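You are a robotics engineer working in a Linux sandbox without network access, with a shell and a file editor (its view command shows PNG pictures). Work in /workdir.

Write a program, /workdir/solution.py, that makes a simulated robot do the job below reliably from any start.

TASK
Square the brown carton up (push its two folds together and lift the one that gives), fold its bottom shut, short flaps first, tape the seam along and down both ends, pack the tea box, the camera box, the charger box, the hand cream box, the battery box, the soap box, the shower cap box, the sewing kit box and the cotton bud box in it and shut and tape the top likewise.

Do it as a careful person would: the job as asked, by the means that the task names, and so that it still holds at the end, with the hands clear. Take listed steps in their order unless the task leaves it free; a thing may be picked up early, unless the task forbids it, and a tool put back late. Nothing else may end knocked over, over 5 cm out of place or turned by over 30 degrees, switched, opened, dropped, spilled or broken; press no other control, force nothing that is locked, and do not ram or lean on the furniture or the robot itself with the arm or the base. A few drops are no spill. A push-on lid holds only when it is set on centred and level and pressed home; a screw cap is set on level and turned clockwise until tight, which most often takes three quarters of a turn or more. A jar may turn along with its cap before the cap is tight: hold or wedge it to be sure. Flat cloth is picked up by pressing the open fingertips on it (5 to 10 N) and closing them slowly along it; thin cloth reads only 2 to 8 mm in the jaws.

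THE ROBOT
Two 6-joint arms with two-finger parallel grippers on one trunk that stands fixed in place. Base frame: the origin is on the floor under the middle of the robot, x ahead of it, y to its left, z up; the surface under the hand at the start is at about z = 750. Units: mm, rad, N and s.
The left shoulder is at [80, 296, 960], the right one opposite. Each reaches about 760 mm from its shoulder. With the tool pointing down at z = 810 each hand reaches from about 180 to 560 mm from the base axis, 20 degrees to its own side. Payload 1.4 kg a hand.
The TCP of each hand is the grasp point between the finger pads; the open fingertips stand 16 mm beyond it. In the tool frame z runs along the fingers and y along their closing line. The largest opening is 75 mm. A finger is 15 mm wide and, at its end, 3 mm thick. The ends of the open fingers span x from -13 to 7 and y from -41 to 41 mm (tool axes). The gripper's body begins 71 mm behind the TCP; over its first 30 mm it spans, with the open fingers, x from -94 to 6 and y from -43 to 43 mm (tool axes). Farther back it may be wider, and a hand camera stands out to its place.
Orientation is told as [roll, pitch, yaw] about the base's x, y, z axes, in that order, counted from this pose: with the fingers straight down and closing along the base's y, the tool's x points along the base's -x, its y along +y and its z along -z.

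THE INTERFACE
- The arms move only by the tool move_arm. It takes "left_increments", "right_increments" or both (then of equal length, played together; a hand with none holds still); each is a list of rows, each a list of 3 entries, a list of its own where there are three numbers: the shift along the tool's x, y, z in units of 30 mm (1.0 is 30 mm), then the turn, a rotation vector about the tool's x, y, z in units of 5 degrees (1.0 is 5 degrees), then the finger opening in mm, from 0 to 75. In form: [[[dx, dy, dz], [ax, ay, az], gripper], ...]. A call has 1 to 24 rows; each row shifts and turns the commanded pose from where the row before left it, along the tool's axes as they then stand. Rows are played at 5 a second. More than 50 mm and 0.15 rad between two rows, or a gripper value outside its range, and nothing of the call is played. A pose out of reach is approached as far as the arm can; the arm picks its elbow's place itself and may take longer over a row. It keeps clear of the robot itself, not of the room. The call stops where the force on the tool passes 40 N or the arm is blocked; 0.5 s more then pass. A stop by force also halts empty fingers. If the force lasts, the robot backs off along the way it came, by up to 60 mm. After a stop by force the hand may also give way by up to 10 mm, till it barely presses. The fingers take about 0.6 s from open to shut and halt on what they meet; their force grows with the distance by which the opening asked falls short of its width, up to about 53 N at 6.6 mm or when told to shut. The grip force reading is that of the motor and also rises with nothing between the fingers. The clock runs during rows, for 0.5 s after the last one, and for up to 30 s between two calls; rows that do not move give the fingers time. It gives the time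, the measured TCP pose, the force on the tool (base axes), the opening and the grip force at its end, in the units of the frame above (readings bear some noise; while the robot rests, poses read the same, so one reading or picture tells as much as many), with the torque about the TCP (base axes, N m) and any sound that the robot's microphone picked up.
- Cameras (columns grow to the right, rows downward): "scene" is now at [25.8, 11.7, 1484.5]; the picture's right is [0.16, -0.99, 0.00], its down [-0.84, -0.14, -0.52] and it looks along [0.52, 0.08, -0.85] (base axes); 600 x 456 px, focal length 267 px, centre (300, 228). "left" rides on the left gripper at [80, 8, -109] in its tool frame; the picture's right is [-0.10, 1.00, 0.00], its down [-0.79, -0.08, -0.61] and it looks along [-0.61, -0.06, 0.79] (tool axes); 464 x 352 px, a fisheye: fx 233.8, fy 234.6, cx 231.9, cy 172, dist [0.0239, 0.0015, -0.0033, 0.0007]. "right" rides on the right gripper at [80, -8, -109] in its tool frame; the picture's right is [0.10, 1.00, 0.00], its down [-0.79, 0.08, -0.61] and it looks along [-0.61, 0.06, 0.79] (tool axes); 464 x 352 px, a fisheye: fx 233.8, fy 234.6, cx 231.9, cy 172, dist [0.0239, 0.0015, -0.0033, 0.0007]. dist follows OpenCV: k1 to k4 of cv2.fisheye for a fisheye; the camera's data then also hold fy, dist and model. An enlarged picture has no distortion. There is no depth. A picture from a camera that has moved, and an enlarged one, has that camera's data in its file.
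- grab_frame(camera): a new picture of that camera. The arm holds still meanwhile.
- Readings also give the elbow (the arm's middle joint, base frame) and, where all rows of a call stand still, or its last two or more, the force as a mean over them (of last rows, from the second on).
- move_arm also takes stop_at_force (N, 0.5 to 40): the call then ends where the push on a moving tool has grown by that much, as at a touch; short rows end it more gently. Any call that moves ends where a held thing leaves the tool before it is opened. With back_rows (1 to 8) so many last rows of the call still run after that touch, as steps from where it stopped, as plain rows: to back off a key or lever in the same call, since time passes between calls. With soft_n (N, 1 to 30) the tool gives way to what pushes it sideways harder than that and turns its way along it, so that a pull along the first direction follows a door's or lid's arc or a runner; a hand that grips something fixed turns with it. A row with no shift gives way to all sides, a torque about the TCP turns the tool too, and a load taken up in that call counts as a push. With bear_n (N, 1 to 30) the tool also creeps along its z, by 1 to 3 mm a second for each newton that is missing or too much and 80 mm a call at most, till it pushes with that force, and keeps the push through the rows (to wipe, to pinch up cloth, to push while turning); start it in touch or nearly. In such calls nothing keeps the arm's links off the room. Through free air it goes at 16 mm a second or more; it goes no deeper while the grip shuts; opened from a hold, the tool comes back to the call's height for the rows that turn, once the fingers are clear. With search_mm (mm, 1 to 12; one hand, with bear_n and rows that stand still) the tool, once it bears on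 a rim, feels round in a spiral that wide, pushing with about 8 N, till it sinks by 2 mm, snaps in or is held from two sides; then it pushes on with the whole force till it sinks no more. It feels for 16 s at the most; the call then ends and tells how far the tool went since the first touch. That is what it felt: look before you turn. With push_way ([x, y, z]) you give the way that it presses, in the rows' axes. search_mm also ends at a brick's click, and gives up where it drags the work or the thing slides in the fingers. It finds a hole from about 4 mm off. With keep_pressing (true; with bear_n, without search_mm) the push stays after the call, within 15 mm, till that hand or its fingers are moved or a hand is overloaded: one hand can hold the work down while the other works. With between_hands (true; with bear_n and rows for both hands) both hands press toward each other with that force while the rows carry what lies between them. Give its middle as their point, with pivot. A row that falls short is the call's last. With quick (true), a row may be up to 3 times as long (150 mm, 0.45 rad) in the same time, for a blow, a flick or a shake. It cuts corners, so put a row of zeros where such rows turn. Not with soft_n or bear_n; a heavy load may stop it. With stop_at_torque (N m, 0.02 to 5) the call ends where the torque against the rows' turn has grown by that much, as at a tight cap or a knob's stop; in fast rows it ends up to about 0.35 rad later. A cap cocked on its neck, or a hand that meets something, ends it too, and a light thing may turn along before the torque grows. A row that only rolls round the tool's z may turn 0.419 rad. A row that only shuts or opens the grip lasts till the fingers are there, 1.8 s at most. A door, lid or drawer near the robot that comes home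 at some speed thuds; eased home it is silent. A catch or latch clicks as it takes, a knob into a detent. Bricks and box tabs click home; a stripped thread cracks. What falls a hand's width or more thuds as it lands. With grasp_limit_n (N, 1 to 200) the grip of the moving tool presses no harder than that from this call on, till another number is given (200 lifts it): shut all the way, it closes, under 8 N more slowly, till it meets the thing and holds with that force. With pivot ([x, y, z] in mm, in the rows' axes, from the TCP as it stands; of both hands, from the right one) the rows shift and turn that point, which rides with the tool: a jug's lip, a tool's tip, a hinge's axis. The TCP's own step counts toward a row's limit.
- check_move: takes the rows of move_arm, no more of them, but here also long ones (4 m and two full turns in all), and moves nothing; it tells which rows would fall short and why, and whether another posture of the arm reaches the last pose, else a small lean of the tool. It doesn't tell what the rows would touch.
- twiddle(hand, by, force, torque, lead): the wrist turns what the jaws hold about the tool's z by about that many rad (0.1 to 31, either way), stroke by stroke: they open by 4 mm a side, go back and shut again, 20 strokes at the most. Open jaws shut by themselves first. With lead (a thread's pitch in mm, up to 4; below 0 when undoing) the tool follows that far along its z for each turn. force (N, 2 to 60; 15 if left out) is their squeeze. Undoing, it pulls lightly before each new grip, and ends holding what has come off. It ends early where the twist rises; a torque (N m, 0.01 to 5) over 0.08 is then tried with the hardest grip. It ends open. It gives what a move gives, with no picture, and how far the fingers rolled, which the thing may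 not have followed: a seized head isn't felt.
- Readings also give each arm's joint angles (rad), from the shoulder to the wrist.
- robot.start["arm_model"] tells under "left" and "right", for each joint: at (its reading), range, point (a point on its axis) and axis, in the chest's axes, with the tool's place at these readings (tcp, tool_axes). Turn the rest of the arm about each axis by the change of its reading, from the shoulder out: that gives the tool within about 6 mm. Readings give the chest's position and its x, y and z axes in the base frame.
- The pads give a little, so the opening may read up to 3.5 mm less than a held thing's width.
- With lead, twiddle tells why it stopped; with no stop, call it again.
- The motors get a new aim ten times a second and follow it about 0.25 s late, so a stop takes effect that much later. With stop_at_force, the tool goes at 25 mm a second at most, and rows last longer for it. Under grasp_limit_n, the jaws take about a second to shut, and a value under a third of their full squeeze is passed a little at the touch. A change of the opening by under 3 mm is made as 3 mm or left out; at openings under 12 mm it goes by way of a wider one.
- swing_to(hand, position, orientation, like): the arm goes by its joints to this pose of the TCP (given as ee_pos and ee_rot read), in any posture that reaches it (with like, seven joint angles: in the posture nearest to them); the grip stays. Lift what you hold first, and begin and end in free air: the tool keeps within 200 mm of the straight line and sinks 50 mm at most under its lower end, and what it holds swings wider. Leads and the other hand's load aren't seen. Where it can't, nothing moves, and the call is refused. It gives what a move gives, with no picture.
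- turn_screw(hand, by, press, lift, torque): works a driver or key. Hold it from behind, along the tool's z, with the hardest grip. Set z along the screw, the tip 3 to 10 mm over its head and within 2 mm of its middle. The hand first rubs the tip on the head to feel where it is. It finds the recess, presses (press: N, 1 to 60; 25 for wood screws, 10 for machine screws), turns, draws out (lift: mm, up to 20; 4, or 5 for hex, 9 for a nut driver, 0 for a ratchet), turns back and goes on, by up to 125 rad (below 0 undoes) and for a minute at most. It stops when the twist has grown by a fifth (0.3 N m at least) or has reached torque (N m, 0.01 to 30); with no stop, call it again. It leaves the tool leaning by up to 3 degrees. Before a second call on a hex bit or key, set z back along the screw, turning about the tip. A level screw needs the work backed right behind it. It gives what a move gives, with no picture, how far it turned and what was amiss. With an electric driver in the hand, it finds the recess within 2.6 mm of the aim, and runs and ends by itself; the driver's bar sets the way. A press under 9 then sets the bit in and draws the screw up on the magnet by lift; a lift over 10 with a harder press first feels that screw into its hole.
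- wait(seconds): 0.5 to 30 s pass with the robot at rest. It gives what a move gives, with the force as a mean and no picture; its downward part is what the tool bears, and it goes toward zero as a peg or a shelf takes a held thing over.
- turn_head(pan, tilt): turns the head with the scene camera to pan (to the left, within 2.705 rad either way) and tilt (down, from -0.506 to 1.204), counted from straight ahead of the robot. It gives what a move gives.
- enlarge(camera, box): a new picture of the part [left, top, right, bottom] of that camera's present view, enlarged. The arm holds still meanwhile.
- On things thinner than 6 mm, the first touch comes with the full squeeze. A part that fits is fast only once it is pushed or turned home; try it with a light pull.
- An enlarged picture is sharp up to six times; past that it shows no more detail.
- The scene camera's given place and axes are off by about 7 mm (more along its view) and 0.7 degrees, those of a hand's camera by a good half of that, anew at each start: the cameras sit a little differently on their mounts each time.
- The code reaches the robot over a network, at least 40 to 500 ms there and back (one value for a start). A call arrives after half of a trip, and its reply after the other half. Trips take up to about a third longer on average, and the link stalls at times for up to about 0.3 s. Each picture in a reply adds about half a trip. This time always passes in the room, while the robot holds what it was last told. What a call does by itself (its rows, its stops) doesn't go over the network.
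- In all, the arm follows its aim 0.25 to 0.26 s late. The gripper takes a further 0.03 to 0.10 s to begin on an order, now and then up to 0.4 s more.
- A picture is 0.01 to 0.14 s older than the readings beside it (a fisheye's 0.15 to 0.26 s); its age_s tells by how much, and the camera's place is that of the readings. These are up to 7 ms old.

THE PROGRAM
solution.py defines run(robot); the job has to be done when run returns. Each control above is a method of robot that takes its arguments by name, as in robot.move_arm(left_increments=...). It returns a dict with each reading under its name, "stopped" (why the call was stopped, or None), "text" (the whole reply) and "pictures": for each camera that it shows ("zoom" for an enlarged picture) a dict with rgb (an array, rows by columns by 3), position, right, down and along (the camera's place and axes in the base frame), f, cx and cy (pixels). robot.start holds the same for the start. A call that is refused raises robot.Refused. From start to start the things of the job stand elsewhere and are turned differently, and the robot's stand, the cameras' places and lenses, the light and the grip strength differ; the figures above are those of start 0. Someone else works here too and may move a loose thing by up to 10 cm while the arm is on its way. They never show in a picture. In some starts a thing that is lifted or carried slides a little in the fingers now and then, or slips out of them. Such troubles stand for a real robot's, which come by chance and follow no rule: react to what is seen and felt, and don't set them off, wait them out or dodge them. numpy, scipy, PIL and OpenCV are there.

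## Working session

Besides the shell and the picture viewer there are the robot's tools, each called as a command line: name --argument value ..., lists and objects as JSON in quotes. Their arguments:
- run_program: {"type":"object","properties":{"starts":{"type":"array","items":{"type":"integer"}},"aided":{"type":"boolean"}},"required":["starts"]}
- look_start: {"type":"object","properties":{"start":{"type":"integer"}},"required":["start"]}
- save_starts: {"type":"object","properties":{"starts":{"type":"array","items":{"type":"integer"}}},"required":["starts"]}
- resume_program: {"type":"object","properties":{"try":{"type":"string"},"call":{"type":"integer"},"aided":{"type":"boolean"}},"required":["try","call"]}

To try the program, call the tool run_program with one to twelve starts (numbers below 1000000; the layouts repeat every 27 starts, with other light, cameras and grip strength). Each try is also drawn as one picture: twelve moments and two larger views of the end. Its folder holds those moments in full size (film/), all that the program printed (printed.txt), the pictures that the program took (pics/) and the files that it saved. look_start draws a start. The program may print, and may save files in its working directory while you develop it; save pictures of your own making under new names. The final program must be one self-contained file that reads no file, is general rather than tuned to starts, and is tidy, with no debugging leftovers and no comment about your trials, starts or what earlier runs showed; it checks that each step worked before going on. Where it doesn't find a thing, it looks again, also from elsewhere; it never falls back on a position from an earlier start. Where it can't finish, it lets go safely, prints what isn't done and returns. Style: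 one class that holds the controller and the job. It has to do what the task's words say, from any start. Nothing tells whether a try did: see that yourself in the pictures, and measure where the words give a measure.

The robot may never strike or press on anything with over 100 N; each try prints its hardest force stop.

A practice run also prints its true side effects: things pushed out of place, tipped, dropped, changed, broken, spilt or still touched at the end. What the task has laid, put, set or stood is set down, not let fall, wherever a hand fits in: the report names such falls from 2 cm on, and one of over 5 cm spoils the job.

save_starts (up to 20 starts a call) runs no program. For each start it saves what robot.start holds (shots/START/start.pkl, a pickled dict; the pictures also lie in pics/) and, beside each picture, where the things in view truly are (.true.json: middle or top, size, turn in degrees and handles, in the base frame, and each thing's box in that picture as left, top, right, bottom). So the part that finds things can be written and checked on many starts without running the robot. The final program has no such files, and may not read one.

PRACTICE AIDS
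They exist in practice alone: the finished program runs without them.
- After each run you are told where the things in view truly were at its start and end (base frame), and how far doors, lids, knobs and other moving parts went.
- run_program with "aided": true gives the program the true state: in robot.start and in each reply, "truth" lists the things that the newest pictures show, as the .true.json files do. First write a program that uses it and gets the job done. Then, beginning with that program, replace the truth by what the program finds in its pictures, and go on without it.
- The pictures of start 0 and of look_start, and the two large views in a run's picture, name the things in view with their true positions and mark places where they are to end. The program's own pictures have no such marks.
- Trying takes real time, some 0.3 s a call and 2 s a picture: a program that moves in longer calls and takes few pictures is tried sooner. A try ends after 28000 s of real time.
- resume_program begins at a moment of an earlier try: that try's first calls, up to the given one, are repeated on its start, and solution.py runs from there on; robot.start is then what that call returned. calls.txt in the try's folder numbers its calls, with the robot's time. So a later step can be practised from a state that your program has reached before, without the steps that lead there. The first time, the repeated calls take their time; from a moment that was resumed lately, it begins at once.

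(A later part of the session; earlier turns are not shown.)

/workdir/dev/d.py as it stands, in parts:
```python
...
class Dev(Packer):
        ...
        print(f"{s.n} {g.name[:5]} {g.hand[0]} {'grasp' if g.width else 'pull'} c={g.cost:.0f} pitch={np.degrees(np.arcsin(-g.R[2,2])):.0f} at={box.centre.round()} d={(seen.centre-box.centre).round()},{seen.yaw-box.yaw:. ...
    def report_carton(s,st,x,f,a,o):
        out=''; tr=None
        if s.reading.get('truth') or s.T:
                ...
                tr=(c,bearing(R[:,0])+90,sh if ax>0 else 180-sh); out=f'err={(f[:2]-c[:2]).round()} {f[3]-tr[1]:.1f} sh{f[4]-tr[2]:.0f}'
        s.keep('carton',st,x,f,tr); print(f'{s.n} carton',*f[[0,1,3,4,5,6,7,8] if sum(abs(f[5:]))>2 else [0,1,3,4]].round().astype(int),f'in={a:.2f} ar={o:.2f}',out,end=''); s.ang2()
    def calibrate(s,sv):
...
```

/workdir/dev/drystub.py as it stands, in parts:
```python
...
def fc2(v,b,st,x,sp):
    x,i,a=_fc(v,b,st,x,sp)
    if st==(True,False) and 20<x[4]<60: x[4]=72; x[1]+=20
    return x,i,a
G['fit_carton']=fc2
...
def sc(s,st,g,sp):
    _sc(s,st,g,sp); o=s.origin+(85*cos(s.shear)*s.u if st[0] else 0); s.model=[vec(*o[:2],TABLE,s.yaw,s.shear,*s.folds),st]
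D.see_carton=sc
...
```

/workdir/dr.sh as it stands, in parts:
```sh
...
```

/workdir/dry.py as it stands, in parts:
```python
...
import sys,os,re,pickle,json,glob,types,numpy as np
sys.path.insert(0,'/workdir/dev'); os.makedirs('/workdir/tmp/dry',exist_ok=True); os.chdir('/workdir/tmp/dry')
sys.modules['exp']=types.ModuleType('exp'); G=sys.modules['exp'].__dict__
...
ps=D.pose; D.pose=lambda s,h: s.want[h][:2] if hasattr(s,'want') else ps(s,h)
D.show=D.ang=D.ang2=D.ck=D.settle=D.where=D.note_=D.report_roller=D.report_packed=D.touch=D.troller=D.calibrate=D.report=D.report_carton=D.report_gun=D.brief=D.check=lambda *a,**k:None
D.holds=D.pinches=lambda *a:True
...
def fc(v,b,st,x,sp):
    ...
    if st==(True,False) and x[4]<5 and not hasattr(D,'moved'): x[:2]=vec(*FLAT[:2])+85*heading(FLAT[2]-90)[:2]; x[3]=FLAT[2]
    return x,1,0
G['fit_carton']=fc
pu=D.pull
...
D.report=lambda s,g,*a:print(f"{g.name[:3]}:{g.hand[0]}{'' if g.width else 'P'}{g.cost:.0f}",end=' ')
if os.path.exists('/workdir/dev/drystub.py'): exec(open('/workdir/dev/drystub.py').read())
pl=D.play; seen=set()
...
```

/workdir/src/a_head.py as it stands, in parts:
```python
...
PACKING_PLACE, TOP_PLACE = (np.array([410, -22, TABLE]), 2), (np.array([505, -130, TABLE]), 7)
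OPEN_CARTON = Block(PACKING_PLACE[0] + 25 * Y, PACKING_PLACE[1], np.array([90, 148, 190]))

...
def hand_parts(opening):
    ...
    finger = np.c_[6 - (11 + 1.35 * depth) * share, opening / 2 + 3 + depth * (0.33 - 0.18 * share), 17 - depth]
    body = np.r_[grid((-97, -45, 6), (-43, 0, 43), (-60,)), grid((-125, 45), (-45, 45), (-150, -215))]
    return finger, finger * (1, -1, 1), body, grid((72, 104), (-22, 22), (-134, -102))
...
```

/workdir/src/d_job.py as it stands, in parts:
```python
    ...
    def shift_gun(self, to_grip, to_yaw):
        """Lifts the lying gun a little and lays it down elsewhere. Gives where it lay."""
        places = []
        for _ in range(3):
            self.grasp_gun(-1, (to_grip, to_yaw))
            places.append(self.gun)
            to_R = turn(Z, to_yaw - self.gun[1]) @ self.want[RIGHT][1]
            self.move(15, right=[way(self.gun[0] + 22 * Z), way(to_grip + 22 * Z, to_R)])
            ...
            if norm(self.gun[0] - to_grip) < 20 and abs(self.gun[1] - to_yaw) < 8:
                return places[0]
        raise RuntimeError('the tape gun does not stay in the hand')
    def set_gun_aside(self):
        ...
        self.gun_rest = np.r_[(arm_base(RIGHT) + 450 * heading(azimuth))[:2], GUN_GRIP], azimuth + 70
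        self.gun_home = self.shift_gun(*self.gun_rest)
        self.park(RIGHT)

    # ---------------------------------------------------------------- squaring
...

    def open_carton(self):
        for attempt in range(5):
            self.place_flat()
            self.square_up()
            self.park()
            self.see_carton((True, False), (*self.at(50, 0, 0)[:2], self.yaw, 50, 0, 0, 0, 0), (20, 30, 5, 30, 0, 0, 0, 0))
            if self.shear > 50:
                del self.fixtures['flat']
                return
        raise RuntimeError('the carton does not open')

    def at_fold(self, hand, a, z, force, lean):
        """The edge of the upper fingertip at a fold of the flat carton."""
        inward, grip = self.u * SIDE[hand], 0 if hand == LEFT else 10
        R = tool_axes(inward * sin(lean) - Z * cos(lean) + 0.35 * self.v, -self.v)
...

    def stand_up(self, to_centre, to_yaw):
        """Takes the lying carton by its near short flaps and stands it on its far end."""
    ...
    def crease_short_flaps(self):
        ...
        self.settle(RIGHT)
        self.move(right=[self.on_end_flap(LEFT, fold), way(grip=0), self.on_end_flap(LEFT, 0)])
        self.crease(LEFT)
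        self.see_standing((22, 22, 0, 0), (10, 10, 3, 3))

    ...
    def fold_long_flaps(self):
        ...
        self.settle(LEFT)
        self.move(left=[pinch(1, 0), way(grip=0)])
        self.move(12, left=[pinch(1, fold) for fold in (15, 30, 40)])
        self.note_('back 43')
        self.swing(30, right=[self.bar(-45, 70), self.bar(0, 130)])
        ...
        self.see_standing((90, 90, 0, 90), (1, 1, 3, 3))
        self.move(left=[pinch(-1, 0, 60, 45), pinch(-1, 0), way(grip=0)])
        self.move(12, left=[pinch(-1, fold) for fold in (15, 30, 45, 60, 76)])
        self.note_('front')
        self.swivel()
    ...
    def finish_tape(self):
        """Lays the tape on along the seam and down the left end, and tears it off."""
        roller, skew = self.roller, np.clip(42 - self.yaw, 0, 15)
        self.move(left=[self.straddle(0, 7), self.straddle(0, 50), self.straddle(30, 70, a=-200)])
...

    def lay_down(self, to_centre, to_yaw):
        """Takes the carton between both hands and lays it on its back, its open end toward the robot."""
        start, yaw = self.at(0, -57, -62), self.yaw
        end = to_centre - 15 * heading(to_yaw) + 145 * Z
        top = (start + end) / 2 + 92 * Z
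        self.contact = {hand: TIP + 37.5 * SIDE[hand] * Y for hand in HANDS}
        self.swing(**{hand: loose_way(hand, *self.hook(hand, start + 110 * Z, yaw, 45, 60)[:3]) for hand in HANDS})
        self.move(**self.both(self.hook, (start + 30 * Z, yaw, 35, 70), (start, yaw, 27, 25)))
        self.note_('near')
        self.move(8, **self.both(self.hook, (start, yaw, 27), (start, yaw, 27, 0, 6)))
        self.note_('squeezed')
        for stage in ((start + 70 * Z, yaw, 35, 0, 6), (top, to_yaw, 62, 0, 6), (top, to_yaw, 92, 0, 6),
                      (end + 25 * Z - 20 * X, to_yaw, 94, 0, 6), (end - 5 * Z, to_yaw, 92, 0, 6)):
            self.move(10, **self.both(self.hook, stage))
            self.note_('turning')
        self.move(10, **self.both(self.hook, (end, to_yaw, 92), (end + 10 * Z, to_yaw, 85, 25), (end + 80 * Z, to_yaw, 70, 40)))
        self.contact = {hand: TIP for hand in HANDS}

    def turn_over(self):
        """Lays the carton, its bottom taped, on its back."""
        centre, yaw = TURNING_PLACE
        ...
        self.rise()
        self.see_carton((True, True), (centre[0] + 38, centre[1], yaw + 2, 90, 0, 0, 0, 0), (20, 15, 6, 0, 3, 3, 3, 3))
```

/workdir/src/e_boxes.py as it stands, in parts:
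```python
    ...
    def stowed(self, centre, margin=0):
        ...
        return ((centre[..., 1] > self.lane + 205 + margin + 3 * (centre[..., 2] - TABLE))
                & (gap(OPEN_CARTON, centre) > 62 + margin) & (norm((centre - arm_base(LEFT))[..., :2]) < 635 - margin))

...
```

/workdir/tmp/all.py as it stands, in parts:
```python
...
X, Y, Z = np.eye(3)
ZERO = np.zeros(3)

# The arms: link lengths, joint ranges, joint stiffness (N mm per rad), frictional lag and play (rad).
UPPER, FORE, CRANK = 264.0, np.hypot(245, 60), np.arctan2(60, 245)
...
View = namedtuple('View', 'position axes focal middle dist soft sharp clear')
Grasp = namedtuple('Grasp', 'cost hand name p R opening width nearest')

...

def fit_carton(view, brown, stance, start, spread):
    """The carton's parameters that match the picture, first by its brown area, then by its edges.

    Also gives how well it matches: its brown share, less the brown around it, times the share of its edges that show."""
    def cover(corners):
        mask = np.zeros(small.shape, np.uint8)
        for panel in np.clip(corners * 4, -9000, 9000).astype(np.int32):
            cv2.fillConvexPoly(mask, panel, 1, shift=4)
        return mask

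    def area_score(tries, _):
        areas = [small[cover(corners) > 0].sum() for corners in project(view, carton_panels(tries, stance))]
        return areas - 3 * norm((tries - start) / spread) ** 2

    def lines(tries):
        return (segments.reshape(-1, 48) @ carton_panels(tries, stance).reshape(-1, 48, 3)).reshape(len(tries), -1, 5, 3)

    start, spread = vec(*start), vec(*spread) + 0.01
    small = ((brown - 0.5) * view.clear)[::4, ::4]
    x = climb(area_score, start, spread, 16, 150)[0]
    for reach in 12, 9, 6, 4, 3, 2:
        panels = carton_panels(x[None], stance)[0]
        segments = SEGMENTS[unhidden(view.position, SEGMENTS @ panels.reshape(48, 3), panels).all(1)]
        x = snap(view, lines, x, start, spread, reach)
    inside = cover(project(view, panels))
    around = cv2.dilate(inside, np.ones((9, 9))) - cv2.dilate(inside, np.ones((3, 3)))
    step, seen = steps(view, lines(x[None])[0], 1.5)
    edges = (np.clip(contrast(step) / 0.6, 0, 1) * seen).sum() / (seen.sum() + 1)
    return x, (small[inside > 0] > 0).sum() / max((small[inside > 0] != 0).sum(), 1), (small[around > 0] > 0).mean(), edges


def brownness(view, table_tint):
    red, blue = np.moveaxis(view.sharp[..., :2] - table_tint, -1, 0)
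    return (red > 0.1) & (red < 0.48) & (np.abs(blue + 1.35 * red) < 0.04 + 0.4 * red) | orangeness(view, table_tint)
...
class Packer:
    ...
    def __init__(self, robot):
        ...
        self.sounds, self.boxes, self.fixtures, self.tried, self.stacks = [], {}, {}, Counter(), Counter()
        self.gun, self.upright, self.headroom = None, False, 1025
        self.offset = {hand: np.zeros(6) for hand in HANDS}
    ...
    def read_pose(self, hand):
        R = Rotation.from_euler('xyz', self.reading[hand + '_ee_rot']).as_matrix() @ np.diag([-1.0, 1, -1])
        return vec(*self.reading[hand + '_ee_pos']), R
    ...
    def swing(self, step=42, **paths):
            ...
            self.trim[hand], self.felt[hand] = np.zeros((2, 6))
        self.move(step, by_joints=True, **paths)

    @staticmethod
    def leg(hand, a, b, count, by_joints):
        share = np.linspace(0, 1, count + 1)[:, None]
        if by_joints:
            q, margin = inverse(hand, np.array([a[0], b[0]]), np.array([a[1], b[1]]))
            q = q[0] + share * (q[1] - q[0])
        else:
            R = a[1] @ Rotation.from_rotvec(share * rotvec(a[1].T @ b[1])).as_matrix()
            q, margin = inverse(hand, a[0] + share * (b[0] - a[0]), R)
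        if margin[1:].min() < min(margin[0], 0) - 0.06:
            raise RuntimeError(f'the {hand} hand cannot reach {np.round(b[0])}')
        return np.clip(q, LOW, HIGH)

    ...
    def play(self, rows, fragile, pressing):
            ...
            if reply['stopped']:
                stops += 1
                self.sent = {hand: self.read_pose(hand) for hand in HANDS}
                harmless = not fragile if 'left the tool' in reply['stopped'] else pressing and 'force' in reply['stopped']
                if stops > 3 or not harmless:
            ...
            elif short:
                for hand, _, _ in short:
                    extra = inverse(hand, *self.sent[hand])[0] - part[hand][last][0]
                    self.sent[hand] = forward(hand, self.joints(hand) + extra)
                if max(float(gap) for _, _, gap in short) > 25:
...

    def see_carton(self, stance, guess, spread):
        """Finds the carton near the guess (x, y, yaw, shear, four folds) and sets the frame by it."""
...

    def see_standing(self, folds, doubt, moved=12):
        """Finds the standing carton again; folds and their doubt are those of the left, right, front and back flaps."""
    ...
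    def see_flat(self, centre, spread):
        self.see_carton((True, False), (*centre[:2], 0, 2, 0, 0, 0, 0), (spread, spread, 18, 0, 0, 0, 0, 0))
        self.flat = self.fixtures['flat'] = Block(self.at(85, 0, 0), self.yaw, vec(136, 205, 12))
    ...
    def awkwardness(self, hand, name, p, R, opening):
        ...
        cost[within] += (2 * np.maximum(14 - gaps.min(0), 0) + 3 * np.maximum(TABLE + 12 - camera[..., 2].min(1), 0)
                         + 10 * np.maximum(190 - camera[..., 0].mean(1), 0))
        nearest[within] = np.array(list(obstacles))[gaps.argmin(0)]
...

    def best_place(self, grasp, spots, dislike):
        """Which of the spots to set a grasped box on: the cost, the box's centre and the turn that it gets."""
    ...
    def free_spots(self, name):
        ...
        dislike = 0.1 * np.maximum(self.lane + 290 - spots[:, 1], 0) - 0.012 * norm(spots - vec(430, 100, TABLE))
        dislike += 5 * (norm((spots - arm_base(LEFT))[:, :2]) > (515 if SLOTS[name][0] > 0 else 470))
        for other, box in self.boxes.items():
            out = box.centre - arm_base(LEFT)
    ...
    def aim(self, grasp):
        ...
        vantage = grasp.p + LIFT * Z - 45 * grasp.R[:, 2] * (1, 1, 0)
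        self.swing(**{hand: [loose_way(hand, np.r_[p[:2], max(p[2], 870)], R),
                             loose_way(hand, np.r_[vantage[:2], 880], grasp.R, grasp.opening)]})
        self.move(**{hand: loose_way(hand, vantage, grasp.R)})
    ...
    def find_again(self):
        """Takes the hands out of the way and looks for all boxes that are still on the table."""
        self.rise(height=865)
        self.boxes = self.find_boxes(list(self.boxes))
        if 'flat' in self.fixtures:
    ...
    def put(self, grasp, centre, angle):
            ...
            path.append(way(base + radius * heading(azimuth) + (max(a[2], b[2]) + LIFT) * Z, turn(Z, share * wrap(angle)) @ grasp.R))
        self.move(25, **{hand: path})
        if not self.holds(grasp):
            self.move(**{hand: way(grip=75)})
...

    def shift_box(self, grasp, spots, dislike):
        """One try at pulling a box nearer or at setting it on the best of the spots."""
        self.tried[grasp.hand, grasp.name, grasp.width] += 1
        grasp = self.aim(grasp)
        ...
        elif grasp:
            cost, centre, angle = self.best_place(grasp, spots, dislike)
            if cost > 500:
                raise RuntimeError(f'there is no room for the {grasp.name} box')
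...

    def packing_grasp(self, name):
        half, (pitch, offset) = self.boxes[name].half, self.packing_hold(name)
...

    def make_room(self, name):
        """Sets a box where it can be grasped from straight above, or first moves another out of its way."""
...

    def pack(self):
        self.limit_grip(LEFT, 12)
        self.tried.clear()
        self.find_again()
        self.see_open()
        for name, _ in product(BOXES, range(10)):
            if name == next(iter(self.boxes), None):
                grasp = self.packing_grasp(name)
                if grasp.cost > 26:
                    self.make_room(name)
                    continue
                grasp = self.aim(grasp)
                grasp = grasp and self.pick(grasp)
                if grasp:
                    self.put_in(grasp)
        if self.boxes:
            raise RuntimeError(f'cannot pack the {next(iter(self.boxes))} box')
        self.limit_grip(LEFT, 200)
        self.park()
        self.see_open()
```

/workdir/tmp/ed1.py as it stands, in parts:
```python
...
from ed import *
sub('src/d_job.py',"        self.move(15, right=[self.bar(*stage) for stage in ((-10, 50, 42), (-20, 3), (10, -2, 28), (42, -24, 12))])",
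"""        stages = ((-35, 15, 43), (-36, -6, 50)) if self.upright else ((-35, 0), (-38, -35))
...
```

```bash
cd /workdir && cat > tmp/e.py <<'E'
import sys; sys.path.insert(0,'/workdir/dev')
from ed import *
sub('src/a_head.py',"Grasp = namedtuple","Fit = namedtuple('Fit', 'explained quality stance x')\nGrasp = namedtuple")
method('src/a_wcarton.py','fit_carton','''
def fit_carton(view, brown, stance, start, spread):
    """The carton's parameters that match the picture, first by its brown area, then by its edges.

    Also gives how many of the picture's edges it explains, and as its quality the share of its own edges that show."""
    def cover(corners):
        mask = np.zeros(small.shape, np.uint8)
        for panel in np.clip(corners * 4, -9000, 9000).astype(np.int32):
            cv2.fillConvexPoly(mask, panel, 1, shift=4)
        return mask

    def area_score(tries, _):
        areas = [small[cover(corners) > 0].sum() for corners in project(view, carton_panels(tries, stance))]
        return areas - 3 * norm((tries - start) / spread) ** 2

    def lines(tries):
        return (segments.reshape(-1, 48) @ carton_panels(tries, stance).reshape(-1, 48, 3)).reshape(len(tries), -1, 5, 3)

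    small = ((brown - 0.5) * view.clear)[::4, ::4]
    x = climb(area_score, start, spread, 16, 150)[0]
    for reach in 12, 9, 6, 4, 3, 2:
        panels = carton_panels(x[None], stance)[0]
        segments = SEGMENTS[unhidden(view.position, SEGMENTS @ panels.reshape(48, 3), panels).all(1)]
        x = snap(view, lines, x, start, spread, reach)
    inside = cover(project(view, panels))
    around = cv2.dilate(inside, np.ones((9, 9))) - cv2.dilate(inside, np.ones((3, 3)))
    filled = (small * inside > 0).sum() > 3 * (small * inside < 0).sum() and (small * around > 0).sum() < 0.2 * around.sum()
    step, seen = steps(view, lines(x[None])[0], 1.5)
    quality = filled * (np.clip(contrast(step) / 0.6, 0, 1) * seen).sum() / (seen.sum() + 1)
    edges = cv2.Canny(np.uint8(np.clip(cv2.GaussianBlur(view.sharp[..., 2], (0, 0), 1) * 80 - 200, 0, 255)), 10, 22)
    drawn = cv2.polylines(0 * edges, project(view, lines(x[None])[0]).astype(np.int32), False, 1, 6)
    return Fit((edges * drawn * view.clear > 0).sum() * (1 + filled), quality, stance, x)
''')
method('src/c_look.py','see_carton','''
    def see_carton(self, lying, guess, spread):
        """Finds the carton near the guess (x, y, yaw, shear, four folds) and sets the frame by it. lying may be unknown."""
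        x, spread = np.insert(vec(*guess), 2, TABLE), np.insert(vec(*spread), 2, 0) + 0.01
        stances = [(each, self.upright) for each in (True, False) if lying in (each, None)]
        shifts = np.pad(np.r_[[ZERO], 45 * heading(np.arange(0, 360, 90))], ((0, 0), (0, 6)))
        for attempt in range(3):
            view = self.zoom(carton_panels(x[None], stances[-1]).mean((0, 1, 2)), 200 + 2 * spread[0])
            brown = brownness(view, self.table_tint)
            fit = fit_carton(view, brown, stances[0], x, spread)
            if lying is None or fit.quality < 0.74:
                fit = max((fit_carton(view, brown, stance, x + shift, spread) for stance in stances for shift in shifts),
                          key=lambda each: each.explained)
            self.report_carton(x, fit)
            if fit.quality > 0.66 - 0.04 * attempt and norm(fit.x[:2] - x[:2]) < 60:
                break
            x[:2], spread[[0, 1, 3]], spread[5:] = fit.x[:2], (45, 45, 15), 2 * spread[5:]
        else:
            raise RuntimeError('cannot make out the carton')
        self.lying, self.centre, self.shear, self.folds = fit.stance[0], fit.x[:3], fit.x[4], fit.x[5:]
        shift = -85 * cos(self.shear) * heading(fit.x[3] - 90) if self.lying else (98.6 if self.upright else 182.6) * Z
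        self.set_frame(self.centre + shift, fit.x[3])
''')
method('src/c_look.py','see_standing','''
    def see_standing(self, folds, doubt, moved=12, lying=False):
        """Finds the squared carton again; folds and their doubt are those of the left, right, front and back flaps."""
        self.see_carton(lying, (*self.origin[:2], self.yaw, 90, *folds),
                        (moved, moved, moved / 2.5, 0 if self.upright else moved / 2.4, *np.broadcast_to(doubt, 4)))
''')
sub('src/c_look.py','self.see_carton((True, False), ','self.see_carton(True, ')
sub('src/d_job.py','self.see_carton((True, False), ','self.see_carton(True, ')
# resync
sub('src/b_motion.py',"        self.move(step, by_joints=True, **paths)\n","""        self.move(step, by_joints=True, **paths)
        for hand in self.astray & set(paths):
            self.astray.remove(hand)
            self.restate(hand)

    def restate(self, hand):
        \"\"\"Gives a hand its commanded pose outright, which is known only roughly after a call that ended early.\"\"\"
        p, R = self.sent[hand]
        try:
            self.call('swing_to', hand=hand, position=p.tolist(), like=self.reading[hand + '_joint angles'],
                      orientation=Rotation.from_matrix(R @ DOWN).as_euler('xyz').tolist())
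        except self.robot.Refused:
            self.astray.add(hand)
""")
sub('src/b_motion.py',"@ np.diag([-1.0, 1, -1])","@ DOWN")
sub('src/a_head.py',"ZERO = np.zeros(3)\n","ZERO = np.zeros(3)\nDOWN = np.diag([-1.0, 1, -1])\n")
sub('src/b_motion.py',"self.gun, self.upright, self.headroom = None, False, 1025","self.gun, self.gun_home, self.upright, self.headroom, self.astray = None, None, False, 1025, set()")
sub('src/b_motion.py',"                stops += 1\n","                stops += 1\n                self.astray.update(HANDS)\n")
sub('src/b_motion.py',"                for hand, _, _ in short:\n","                for hand, _, _ in short:\n                    self.astray.add(hand)\n")
# boxes
sub('src/e_boxes.py',"+ 10 * np.maximum(190 - camera[..., 0].mean(1), 0))","+ 5 * np.maximum(((215, 892) - camera.mean(1)[:, ::2]).min(1), 0))")
method('src/e_boxes.py','best_of','''
    def grasp_poses(self, name, across, options):
        """Tool poses across one of a box's sides for rows of (flip, skew, pitch, offset, depth)."""
        box, (flip, skew, pitch, offset, depth) = self.boxes[name], options.T
        along = box.yaw + 90 * (1 - across) + flip
        R = tool_axes(heading(along + skew) * cos(pitch)[:, None] - np.outer(sin(pitch), Z), -heading(along + skew))
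        tip = box.centre + np.outer(box.half[2] - depth + 6 * cos(pitch), Z) + heading(along) * (8 * cos(pitch) + offset)[:, None]
        return tip - R @ TIP, R

    def best_of(self, hand, name, across, options, dislike):
        (p, R), width = self.grasp_poses(name, across, options), 2 * self.boxes[name].half[across]
        opening = min(75, width + 22)
        cost, nearest = self.awkwardness(hand, name, p, R, opening)
        best = np.argmin(cost + dislike)
        return Grasp((cost + dislike)[best], hand, name, p[best], R[best], opening, width, nearest[best])
''')
method('src/e_boxes.py','best_place','''
    def best_place(self, grasp, spots, dislike, need=6):
        """Which of the spots to set a grasped box on: the cost, the box's centre and the turn that it gets.

        need is the most that it costs if the box is awkward to take from there for packing."""
        def cost_of(p, R):
            return self.awkwardness(grasp.hand, grasp.name, centre + Q @ (p - box.centre), Q @ R, grasp.opening)[0]

        box, others = self.boxes[grasp.name], self.obstacles(grasp.name).values()
        crowding = np.maximum(box.half[:2].min() + 30 - np.min([gap(block, spots + 15 * Z) for block in others], 0), 0)
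        index, swing = grid(np.argsort(dislike + crowding)[:150], np.arange(-60, 61, 15)).T
        index = index.astype(int)
        centre = spots[index] + box.half[2] * Z
        angle = bearing((centre - arm_base(grasp.hand)).T) + swing - bearing(grasp.R[:, 2] - grasp.R[:, 0])
        Q = turn(Z, angle)
        outline = centre[:, None] + (grid((-1, 0, 1), (-1, 0, 1), (-0.2,)) * box.half) @ turn(Z, -box.yaw - angle)
        room = np.min([gap(block, outline).min(1) for block in others], 0)
        cost = cost_of(grasp.p, grasp.R) + 1.2 * np.maximum(30 - room, 0) + 1000 * (room < 5) + 0.04 * np.abs(swing) + dislike[index]
        if grasp.hand == LEFT:
            poses = self.grasp_poses(grasp.name, *self.packing_options(grasp.name, 3))
            cost += np.minimum(np.minimum(*map(cost_of, *poses)), need)
        best = cost.argmin()
        return cost[best], centre[best], angle[best]
''')
sub('src/e_boxes.py',"        dislike += 5 * (norm((spots - arm_base(LEFT))[:, :2]) > (515 if SLOTS[name][0] > 0 else 470))\n","")
sub('src/e_boxes.py',"def shift_box(self, grasp, spots, dislike):","def shift_box(self, grasp, *places):")
sub('src/e_boxes.py',"the best of the spots.\"\"\"\n        self.tried","the best of the places.\"\"\"\n        self.tried")
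sub('src/e_boxes.py',"self.best_place(grasp, spots, dislike)\n            if cost > 500","self.best_place(grasp, *places)\n            if cost > 500")
sub('src/e_boxes.py',"""        self.swing(**{hand: [loose_way(hand, np.r_[p[:2], max(p[2], 870)], R),
                             loose_way(hand, np.r_[vantage[:2], 880], grasp.R, grasp.opening)]})""",
"""        height = 950 if 'carton' in self.fixtures else 875
        self.swing(**{hand: [loose_way(hand, np.r_[p[:2], max(p[2], height)], R),
                             loose_way(hand, np.r_[vantage[:2], height], grasp.R, grasp.opening)]})""")
sub('src/e_boxes.py',"        self.move(25, **{hand: path})\n","""        outline = np.concatenate([p + np.concatenate(hand_parts(75)) @ R.T for p, R, _, _ in path[:-1]])
        if 'carton' in self.fixtures and gap(self.fixtures['carton'], outline).min() < 10:
            path = [loose_way(hand, p + 130 * Z, R) for p, R, _, _ in [self.want[hand], *path]] + path[-1:]
        self.move(25, **{hand: path})
""")
sub('src/e_boxes.py',"        self.rise(height=865)\n        self.boxes","        self.rise(height=950 if 'carton' in self.fixtures else 865)\n        self.boxes")
method('src/f_pack.py','packing_grasp','''
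    def packing_options(self, name, *flatter):
        """The side across which a box is taken for packing, and the ways to do so."""
        half, (pitch, offset) = self.boxes[name].half, self.packing_hold(name)
        return half[:2].argmin(), grid((0, 180), (0,), pitch - vec(*flatter), (offset,), (min(20, 2 * half[2] - 4),))

    def packing_grasp(self, name):
        across, options = self.packing_options(name, 0, 4, 8)
        return self.best_of(LEFT, name, across, options, 1.5 * (options[0, 2] - options[:, 2]))
''')
method('src/f_pack.py','make_room','''
    def way_to_pack(self, name):
        """The cheaper of packing a box as it lies and of first setting it elsewhere.

        Gives the cost, the grasp, the places to choose from if any, and where it is taken for packing."""
        direct = self.packing_grasp(name)
        plan = direct.cost + 2 * max(direct.cost - 18, 0) + 10 * self.tried[name], direct, None, direct.p
        if plan[0] < 20:
            return plan
        grasp, (spots, dislike) = self.best_grasp(LEFT, name), self.free_spots(name)
        places = spots, dislike + np.maximum(norm((spots - arm_base(LEFT))[:, :2]) - 530, 0), 400
        cost, centre, _ = self.best_place(grasp, *places)
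        cost += 20 + grasp.cost + 10 * self.tried[LEFT, name, grasp.width]
        return plan if plan[0] < cost else (cost, grasp, places, centre)

    def next_packing(self, name):
        """The grasp for the next move toward packing a box, with the places for it unless it goes into the carton."""
        best = self.way_to_pack(name)[:3]
        for other, box in self.boxes.items():
            grasp = self.best_grasp(LEFT, other)
            effort = 22 + grasp.cost + 15 * self.tried[LEFT, other, grasp.width]
            if other != name and effort < best[0]:
                self.boxes[other] = box._replace(centre=ZERO)
                cost, _, _, needed = self.way_to_pack(name)
                self.boxes[other] = box
                if effort + cost < best[0]:
                    spots, dislike = self.free_spots(other)
                    places = spots, dislike + sum(0.6 * np.maximum(125 - norm(spots - p), 0) for p in (needed, self.boxes[name].centre))
                    best = min(best, (effort + cost + self.best_place(grasp, *places)[0], grasp, places), key=lambda plan: plan[0])
        if best[0] > 500:
            raise RuntimeError(f'cannot get at the {name} box')
        return best[1:]
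''')
method('src/f_pack.py','pack','''
    def pack(self):
        self.limit_grip(LEFT, 12)
        self.find_again()
        self.see_open()
        for name in list(self.boxes):
            self.tried.clear()
            for _ in range(10):
                grasp, places = self.next_packing(name)
                if places:
                    self.shift_box(grasp, *places)
                elif grasp := self.aim(grasp):
                    self.tried[name] += 1
                    if grasp := self.pick(grasp):
                        self.put_in(grasp)
                if name not in self.boxes:
                    break
            else:
                raise RuntimeError(f'cannot pack the {name} box')
        self.limit_grip(LEFT, 200)
        self.park()
        self.see_open()
''')
sub('dev/d.py','def report_carton(s,st,x,f,a,o):\n','def report_carton(s,x,fit):\n        st,f=fit[2:]\n')
sub('dev/d.py',"f'in={a:.2f} ar={o:.2f}'","'SL'[st[0]],f'q={fit.quality:.2f}'")
sub('dry.py',"    return x,1,0\n","    return Fit(1+(st[0]==getattr(D,'dlying',0)),1,st,x)\n")
sub('dev/drystub.py',"""    x,i,a=_fc(v,b,st,x,sp)
    if st==(True,False) and 20<x[4]<60: x[4]=72; x[1]+=20
    return x,i,a""","""    f=_fc(v,b,st,x,sp); x=f.x
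    if st==(True,False) and 20<x[4]<60: x[4]=72; x[1]+=20
    return f""")
E
python3 tmp/e.py; dev/mk.sh tmp/all.py dev/d.py dev/e1.py; time ./dr.sh 0 1 2 3 5 6 7 8 9 10 11 12 13
```

```text
== 0 dry ok TypeError: 'bool' object is not subscriptable 
== 1 dry ok TypeError: 'bool' object is not subscriptable 
== 2 dry ok TypeError: 'bool' object is not subscriptable 
== 3 dry ok TypeError: 'bool' object is not subscriptable 
== 5 dry ok TypeError: 'bool' object is not subscriptable 
== 6 dry ok TypeError: 'bool' object is not subscriptable 
== 7 dry ok TypeError: 'bool' object is not subscriptable 
== 8 dry ok TypeError: 'bool' object is not subscriptable 
== 9 dry ok TypeError: 'bool' object is not subscriptable 
== 10 dry ok TypeError: 'bool' object is not subscriptable 
== 11 dry ok TypeError: 'bool' object is not subscriptable 
== 12 dry ok TypeError: 'bool' object is not subscriptable 
== 13 dry ok TypeError: 'bool' object is not subscriptable 
real	0m6.899s
user	0m8.618s
sys	0m0.960s
```

```bash
cd /workdir && cat > tmp/e.py <<'E'
import sys; sys.path.insert(0,'/workdir/dev')
from ed import *
J='src/d_job.py'
sub(J,'''        """Lifts the lying gun a little and lays it down elsewhere. Gives where it lay."""
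        places = []
''','''        """Lifts the lying gun a little and lays it down elsewhere."""
''')
sub(J,"            places.append(self.gun)\n","            self.gun_home = self.gun_home or self.gun\n")
sub(J,"return places[0]","return self.park(RIGHT)")
sub(J,"        self.gun_home = self.shift_gun(*self.gun_rest)\n        self.park(RIGHT)\n","        self.shift_gun(*self.gun_rest)\n")
method(J,'open_carton','''
    def open_carton(self):
        for hand in HANDS:
            self.limit_grip(hand, 200)
        for _ in range(5):
            self.place_flat()
            self.square_up()
            self.park()
            self.see_carton(True, (*self.at(50, 0, 0)[:2], self.yaw, 50, 0, 0, 0, 0), (20, 30, 5, 30, 0, 0, 0, 0))
            if self.shear > 50:
                del self.fixtures['flat']
                return
        raise RuntimeError('the carton does not open')
''')
method(J,'stand_up','''
    def check_pinch(self, *hands):
        for hand in hands:
            if not 0.8 < self.opening(hand) < 5.5:
                raise RuntimeError(f'the {hand} hand does not hold its flap')

    def stand_up(self, to_centre, to_yaw):
        """Takes the lying carton by its near short flaps and stands it on its far end."""
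        self.length = 189 if self.upright else 270
        start, yaw, shear = self.at(0, self.length - 135, 0), self.yaw, self.shear
        end = to_centre - 86 * heading(to_yaw)
        half, pinch = vec(485, (start[1] + end[1]) / 2, TABLE), self.on_short_flap
        self.swing(left=pinch(LEFT, start + 120 * Z, yaw, 0, 40, 75, 45, 0, shear))
        self.move(left=pinch(LEFT, start, yaw, 0, 20, 75, 46, 0, shear))
        self.settle(LEFT, tolerance=4)
        self.move(left=[pinch(LEFT, start, yaw, 0, 15, 75, 0, 0, shear), way(grip=0)])
        self.note_('pinched')
        self.check_pinch(LEFT)
        self.move(15, left=[pinch(LEFT, start, yaw, 10, 15, 0, 0, 0, 85), pinch(LEFT, (start + half) / 2, yaw, 30, 15),
                            pinch(LEFT, half, 0, 50, 15)])
        self.note_('50')
        self.check_pinch(LEFT)
        self.swing(right=pinch(RIGHT, half, 0, 50, -35, 75, 100))
        self.move(right=[pinch(RIGHT, half, 0, 50, -35), way(grip=0)])
        self.check_pinch(RIGHT)
        self.move(left=[way(grip=24), pinch(LEFT, half, 0, 50, -35), way(grip=0)])
        self.note_('regrasped')
        self.check_pinch(*HANDS)
        stages = (half, 0, 53, 16), (0.6 * half + 0.4 * end, 0.33, 66, 22), (end + 15 * Y, 0.5, 84, 24), (end, 1, 93, 22), (end, 1, 90, -2)
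        self.move(15, **self.both(pinch, *[(edge, share * to_yaw, tilt, -35, 0, 0, lift) for edge, share, tilt, lift in stages]))
        self.relax()
        self.set_frame(to_centre + (self.length - 87.5) * Z, to_yaw)
''')
method(J,'adjust','''
    def erect(self, centre, yaw):
        """Gets the squared carton to stand at a place, its short flaps upright between the fingers of both hands."""
        self.headroom = 1025 if self.upright else 1065
        if self.lying:
            self.stand_up(*((centre, yaw) if self.upright else (centre - (12, 12, 0), yaw - 3)))
        else:
            self.pinch_short_flaps()
            self.carry(centre, yaw)
        for attempt in range(4):
            self.check_pinch(*HANDS)
            self.see_standing((0, 0, 0, 0), 5, 20)
            if norm((self.origin - centre)[:2]) < 14 + 5 * attempt and abs(self.yaw - yaw) < 2.5 + attempt:
                return
            self.carry(centre, yaw)
        raise RuntimeError('the carton does not come to its place')
''')
method(J,'unsplay','''
    def pinch_short_flaps(self):
        """Pinches both short flaps and takes them upright; a splayed left one is bent back so that it stays so."""
        folds, pinch = dict(zip(HANDS, self.folds)), self.on_end_flap
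        self.swing(**{hand: [loose_way(hand, *pinch(hand, folds[hand] * 0.4, 55, 95)[:3]), pinch(hand, folds[hand], 55, 60)]
                      for hand in HANDS})
        self.settle(*HANDS)
        self.move(**{hand: [pinch(hand, folds[hand]), way(grip=0)] for hand in HANDS})
        self.check_pinch(*HANDS)
        self.move(15, left=[pinch(LEFT, share * folds[LEFT]) for share in (0.5, 0, -0.67, 0)],
                  right=[pinch(RIGHT, share * folds[RIGHT]) for share in (1, 1, 0.5, 0)])
''')
sub(J,"""        self.move(right=[self.on_end_flap(LEFT, fold), way(grip=0), self.on_end_flap(LEFT, 0)])
""","""        self.move(right=[self.on_end_flap(LEFT, fold), way(grip=0), self.on_end_flap(LEFT, 0)])
        self.check_pinch(RIGHT)
""")
sub(J,"        self.move(left=[pinch(1, 0), way(grip=0)])\n","        self.move(left=[pinch(1, 0), way(grip=0)])\n        self.check_pinch(LEFT)\n")
sub(J,"pinch(-1, 0), way(grip=0)])\n","pinch(-1, 0), way(grip=0)])\n        self.check_pinch(LEFT)\n")
sub(J,"np.clip(42 - self.yaw, 0, 15)","np.clip(45 - self.yaw, 0, 16)")
method(J,'lay_down','''
    def lay_down(self, to_centre, to_yaw):
        """Takes the carton between both hands and lays it on its back, its open end toward the robot."""
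        start, yaw = self.at(0, -64, -45), self.yaw
        end = to_centre + 5 * heading(to_yaw) + 152 * Z
        self.contact = {hand: TIP + 37.5 * SIDE[hand] * Y for hand in HANDS}
        self.swing(**{hand: loose_way(hand, *self.hook(hand, start + 95 * Z, yaw, 45, 60)[:3]) for hand in HANDS})
        self.move(**self.both(self.hook, (start + 20 * Z - 15 * self.v, yaw, 35, 60), (start - 10 * self.v, yaw, 30, 25)))
        self.settle(*HANDS, tolerance=4)
        self.note_('near')
        self.move(8, **self.both(self.hook, (start, yaw, 30, 12), (start, yaw, 30), (start, yaw, 30, 0, 7)))
        self.note_('squeezed')
        for stage in ((start + 50 * Z + 20 * X, yaw, 32, 0, 7), ((start + end) / 2 + 84 * Z, to_yaw, 38, 0, 7),
                      (end + 70 * Z - 30 * X, to_yaw, 57, 0, 7), (end - 4 * Z, to_yaw, 57, 0, 7)):
            self.move(10, **self.both(self.hook, stage))
            self.note_('turning')
        self.move(10, **self.both(self.hook, (end, to_yaw, 57), (end + 12 * Z, to_yaw, 60, 25), (end + 80 * Z, to_yaw, 60, 40)))
        self.contact = {hand: TIP for hand in HANDS}
        self.set_frame(to_centre, to_yaw)
''')
sub(J,"""        self.see_carton((True, True), (centre[0] + 38, centre[1], yaw + 2, 90, 0, 0, 0, 0), (20, 15, 6, 0, 3, 3, 3, 3))""","""        self.see_standing((0, 0, 0, 0), 3, 20, None)""")
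sub('dev/drystub.py',"_sc(s,st,g,sp); o=","D.dlying=st is None; _sc(s,st,g,sp); st=(s.lying,s.upright); o=")
sub('dry.py',"D.brief=D.check=","D.brief=D.check_pinch=")
E
python3 tmp/e.py; cat > dev/e1.py <<'E'
def lying(s): Dev.moved=1; s.open_carton()
def tape(s): s.take_gun(); s.start_tape(); print('finish',s.finish_tape()); s.put_gun()
def home(s): s.shift_gun(*s.gun_home); s.park(); s.zoom(s.origin,160)
STEPS=[('stock',Dev.take_stock),('gun',Dev.set_gun_aside),('cleared',Dev.clear_work_area),('lying',lying),('stand',lambda s:s.erect(*BOTTOM_PLACE)),('creased',Dev.crease_short_flaps),
 ('short',Dev.fold_short_flaps),('long',Dev.fold_long_flaps),('taped',tape),('over',Dev.turn_over),('upright',lambda s:s.erect(*PACKING_PLACE)),('splayed',Dev.splay),('packed',Dev.pack),
 ('moved',lambda s:s.erect(*TOP_PLACE)),('creased2',Dev.crease_short_flaps),('short2',Dev.fold_short_flaps),('long2',Dev.fold_long_flaps),('taped2',tape),('home',home)]
def run(robot): stages(robot,STEPS,None,trace=('moved','creased2'),quiet=('short','long','taped'))
E
time ./dr.sh 0 1 2 3 5 6 7 8 9 10 11 12 13
```

```text
== 0 cam:l0 cha:l0 bat:l6 cot:r8 tea:l10 cot:l14 finish tea:l0 cam:l6 cha:l6 han:l0 han:l6 bat:l4 soa:l2 soa:l5 sho:l0 sew:l0 cot:l17 cot:l3 finish dry ok 
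== 1 han:l0 soa:l0 sho:l11 bat:rP12 bat:r13 bat:l13 cot:r18 cot:l15 finish tea:l0 cam:l0 cha:l14 cha:l0 han:l3 bat:l0 soa:l1 sho:l3 sho:l1 sew:l3 sew:l1 cot:l1 cot:l1 finish dry ok 
== 2 han:l0 soa:l0 cam:l3 sew:l10 sho:rP18 sho:r17 sho:l12 bat:r20 bat:l12 finish tea:l7 cam:l3 cam:l0 cha:l1 cha:l0 han:l0 bat:l7 bat:l0 soa:l0 sho:l5 sho:l0 sew:l4 sew:l4 finish dry ok 
== 3 cam:l0 sew:l0 soa:l0 han:l5 sho:l10 cot:r12 bat:rP12 cot:l14 bat:r20 bat:l12 finish tea:l1 cam:l0 cha:l0 han:l1 han:l0 bat:l6 soa:l0 sho:l0 sew:l6 cot:l3 cot:l6 finish dry ok 
== 5 sew:l0 cha:l4 cot:rP12 cam:lP19 cam:l9 bat:rP21 bat:r13 bat:l13 han:lP22 han:l9 cot:r35 near pick 1601 right 3 cam bend near pick 1604 right 3 cam bend cot:l17 finish tea:l0 cam:l3 cam:l0 cha:l0 han:l0 bat:l2 soa:l12 soa:l0 sho:l0 sew:l6 cot:l2 cot:l6 finish dry ok 
== 6 sho:l5 tea:l10 cot:rP17 bat:lP21 bat:rP23 bat:l10 cot:r30 cot:l12 finish tea:l6 cam:l10 cha:l8 han:l19 han:l0 bat:l0 soa:l0 sho:l0 sew:l9 sew:l0 cot:l1 finish dry ok 
== 7 cha:l1 soa:l1 bat:l2 cot:l2 sho:r11 sho:l12 finish tea:l4 cam:l0 cha:l6 han:l6 bat:l6 soa:l0 sho:l0 sew:l0 cot:l2 cot:l6 finish dry ok 
== 8 han:l0 sew:l3 cha:l10 bat:rP12 bat:lP16 bat:l11 cot:r17 cot:l17 finish tea:l0 near aim 1568 left 4 cam lflap cam:l1 cam:l0 cha:l0 han:l0 bat:l0 soa:l6 soa:l0 sho:l18 sew:l6 cot:l3 cot:l0 finish dry ok 
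== 9 han:l0 bat:l3 cot:r8 tea:l11 sho:l2 cot:l13 finish tea:l6 cam:l0 cha:l0 han:l4 bat:l6 soa:l6 sho:l6 sew:l5 cot:l0 finish dry ok 
== 10 cha:l0 sho:l5 tea:l10 sew:l12 cot:rP14 cot:r22 cot:l20 bat:rP25 bat:r50 near pick 1601 right -1 cam bend near pick 1604 right -1 cam bend bat:l17 finish tea:l0 cam:l17 cam:l0 cha:l6 han:l26 han:l4 bat:l0 soa:l0 sho:l4 sho:l0 sew:l3 sew:l6 cot:l2 finish dry ok 
== 11 han:l0 soa:l0 sew:l3 sho:l3 cot:r8 bat:r9 bat:l13 cot:l14 finish tea:l0 cam:l0 cha:l0 han:l0 near aim 1568 left 2 body lflap bat:l3 near pick 1599 left 4 wrist lflap near pick 1601 left -2 wrist lflap near pick 1604 left -2 wrist lflap near pick 1608 left -2 wrist lflap bat:l2 soa:l0 sho:l0 sew:l0 cot:l3 cot:l0 finish dry ok 
== 12 soa:l0 sho:r6 cha:l7 tea:l10 han:l10 bat:r9 bat:l14 sho:l14 cot:lP20 cot:l8 finish tea:l0 cam:l16 cam:l0 cha:l0 han:l6 bat:l0 soa:l4 sho:l18 sew:l0 cot:l5 cot:l4 finish dry ok 
== 13 cha:l0 sew:l2 tea:l10 sho:lP12 soa:lP12 bat:rP12 bat:r9 soa:l13 bat:l17 cot:r18 cot:l16 han:rP18 han:lP22 sho:lP24 han:l30 finish tea:l0 cam:l0 cha:l3 han:l18 han:l0 near aim 1568 left 2 wrist lflap bat:l21 near pick 1599 left -1 wrist lflap near pick 1601 left 1 wrist lflap near pick 1604 left 3 wrist lflap near pick 1608 left 3 wrist lflap bat:l0 soa:l12 soa:l6 sho:l5 sho:l6 sew:l0 cot:l13 finish dry ok 
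real	1m56.347s
user	1m57.425s
sys	0m1.390s
```

```bash
cd /workdir && cat > tmp/e.py <<'E'
import sys; sys.path.insert(0,'/workdir/dev')
from ed import *
sub('src/a_head.py',"grid((-125, 45), (-45, 45), (-150, -215))]","grid((-125, -68, -12, 45), (-45, 45), (-150, -215))]")
sub('src/a_head.py',"np.array([90, 148, 190])","np.array([94, 153, 195])")
sub('src/e_boxes.py',"> 62 + margin","> 58 + margin")
E
python3 tmp/e.py; python3 dry.py 11 | cut -c1-200
```

```text
han:l0 soa:l0 sew:l3 sho:l3 cot:r8 bat:r9 bat:l13 cot:l14   lean drag 1017 left [  0. -18.  -0.]
  near crease 1191 right 0 cam fflap
  near fold_short_flaps 1228 right -2 body rflap
  near fold_short_flaps 1230 right -2 body rflap
  near fold_short_flaps 1231 right 4 body rflap
  near fold_long_flaps 1261 right 5 body bflap
  near swivel 1248 right -1 body fflap
  near fold_long_flaps 1284 left 0 body fflap
  near fold_long_flaps 1286 right -2 body fflap
finish True
tea:l0 cam:l0   lean way_in 1707 left [ -6. -24.   0.]
cha:l0 han:l0 bat:l4 bat:l0 soa:l0 sho:l0 sew:l0 cot:l3 cot:l0   tight swivel 1248 left 0.0 [378. -72. 867.] [ 35.  50. 130. -88.  57.  75.]
  tight fold_long_flaps 1280 left 0.0 [367. -77. 858.] [ 37.  50. 133. -88.  62.  75.]
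finish True
dry ok
```

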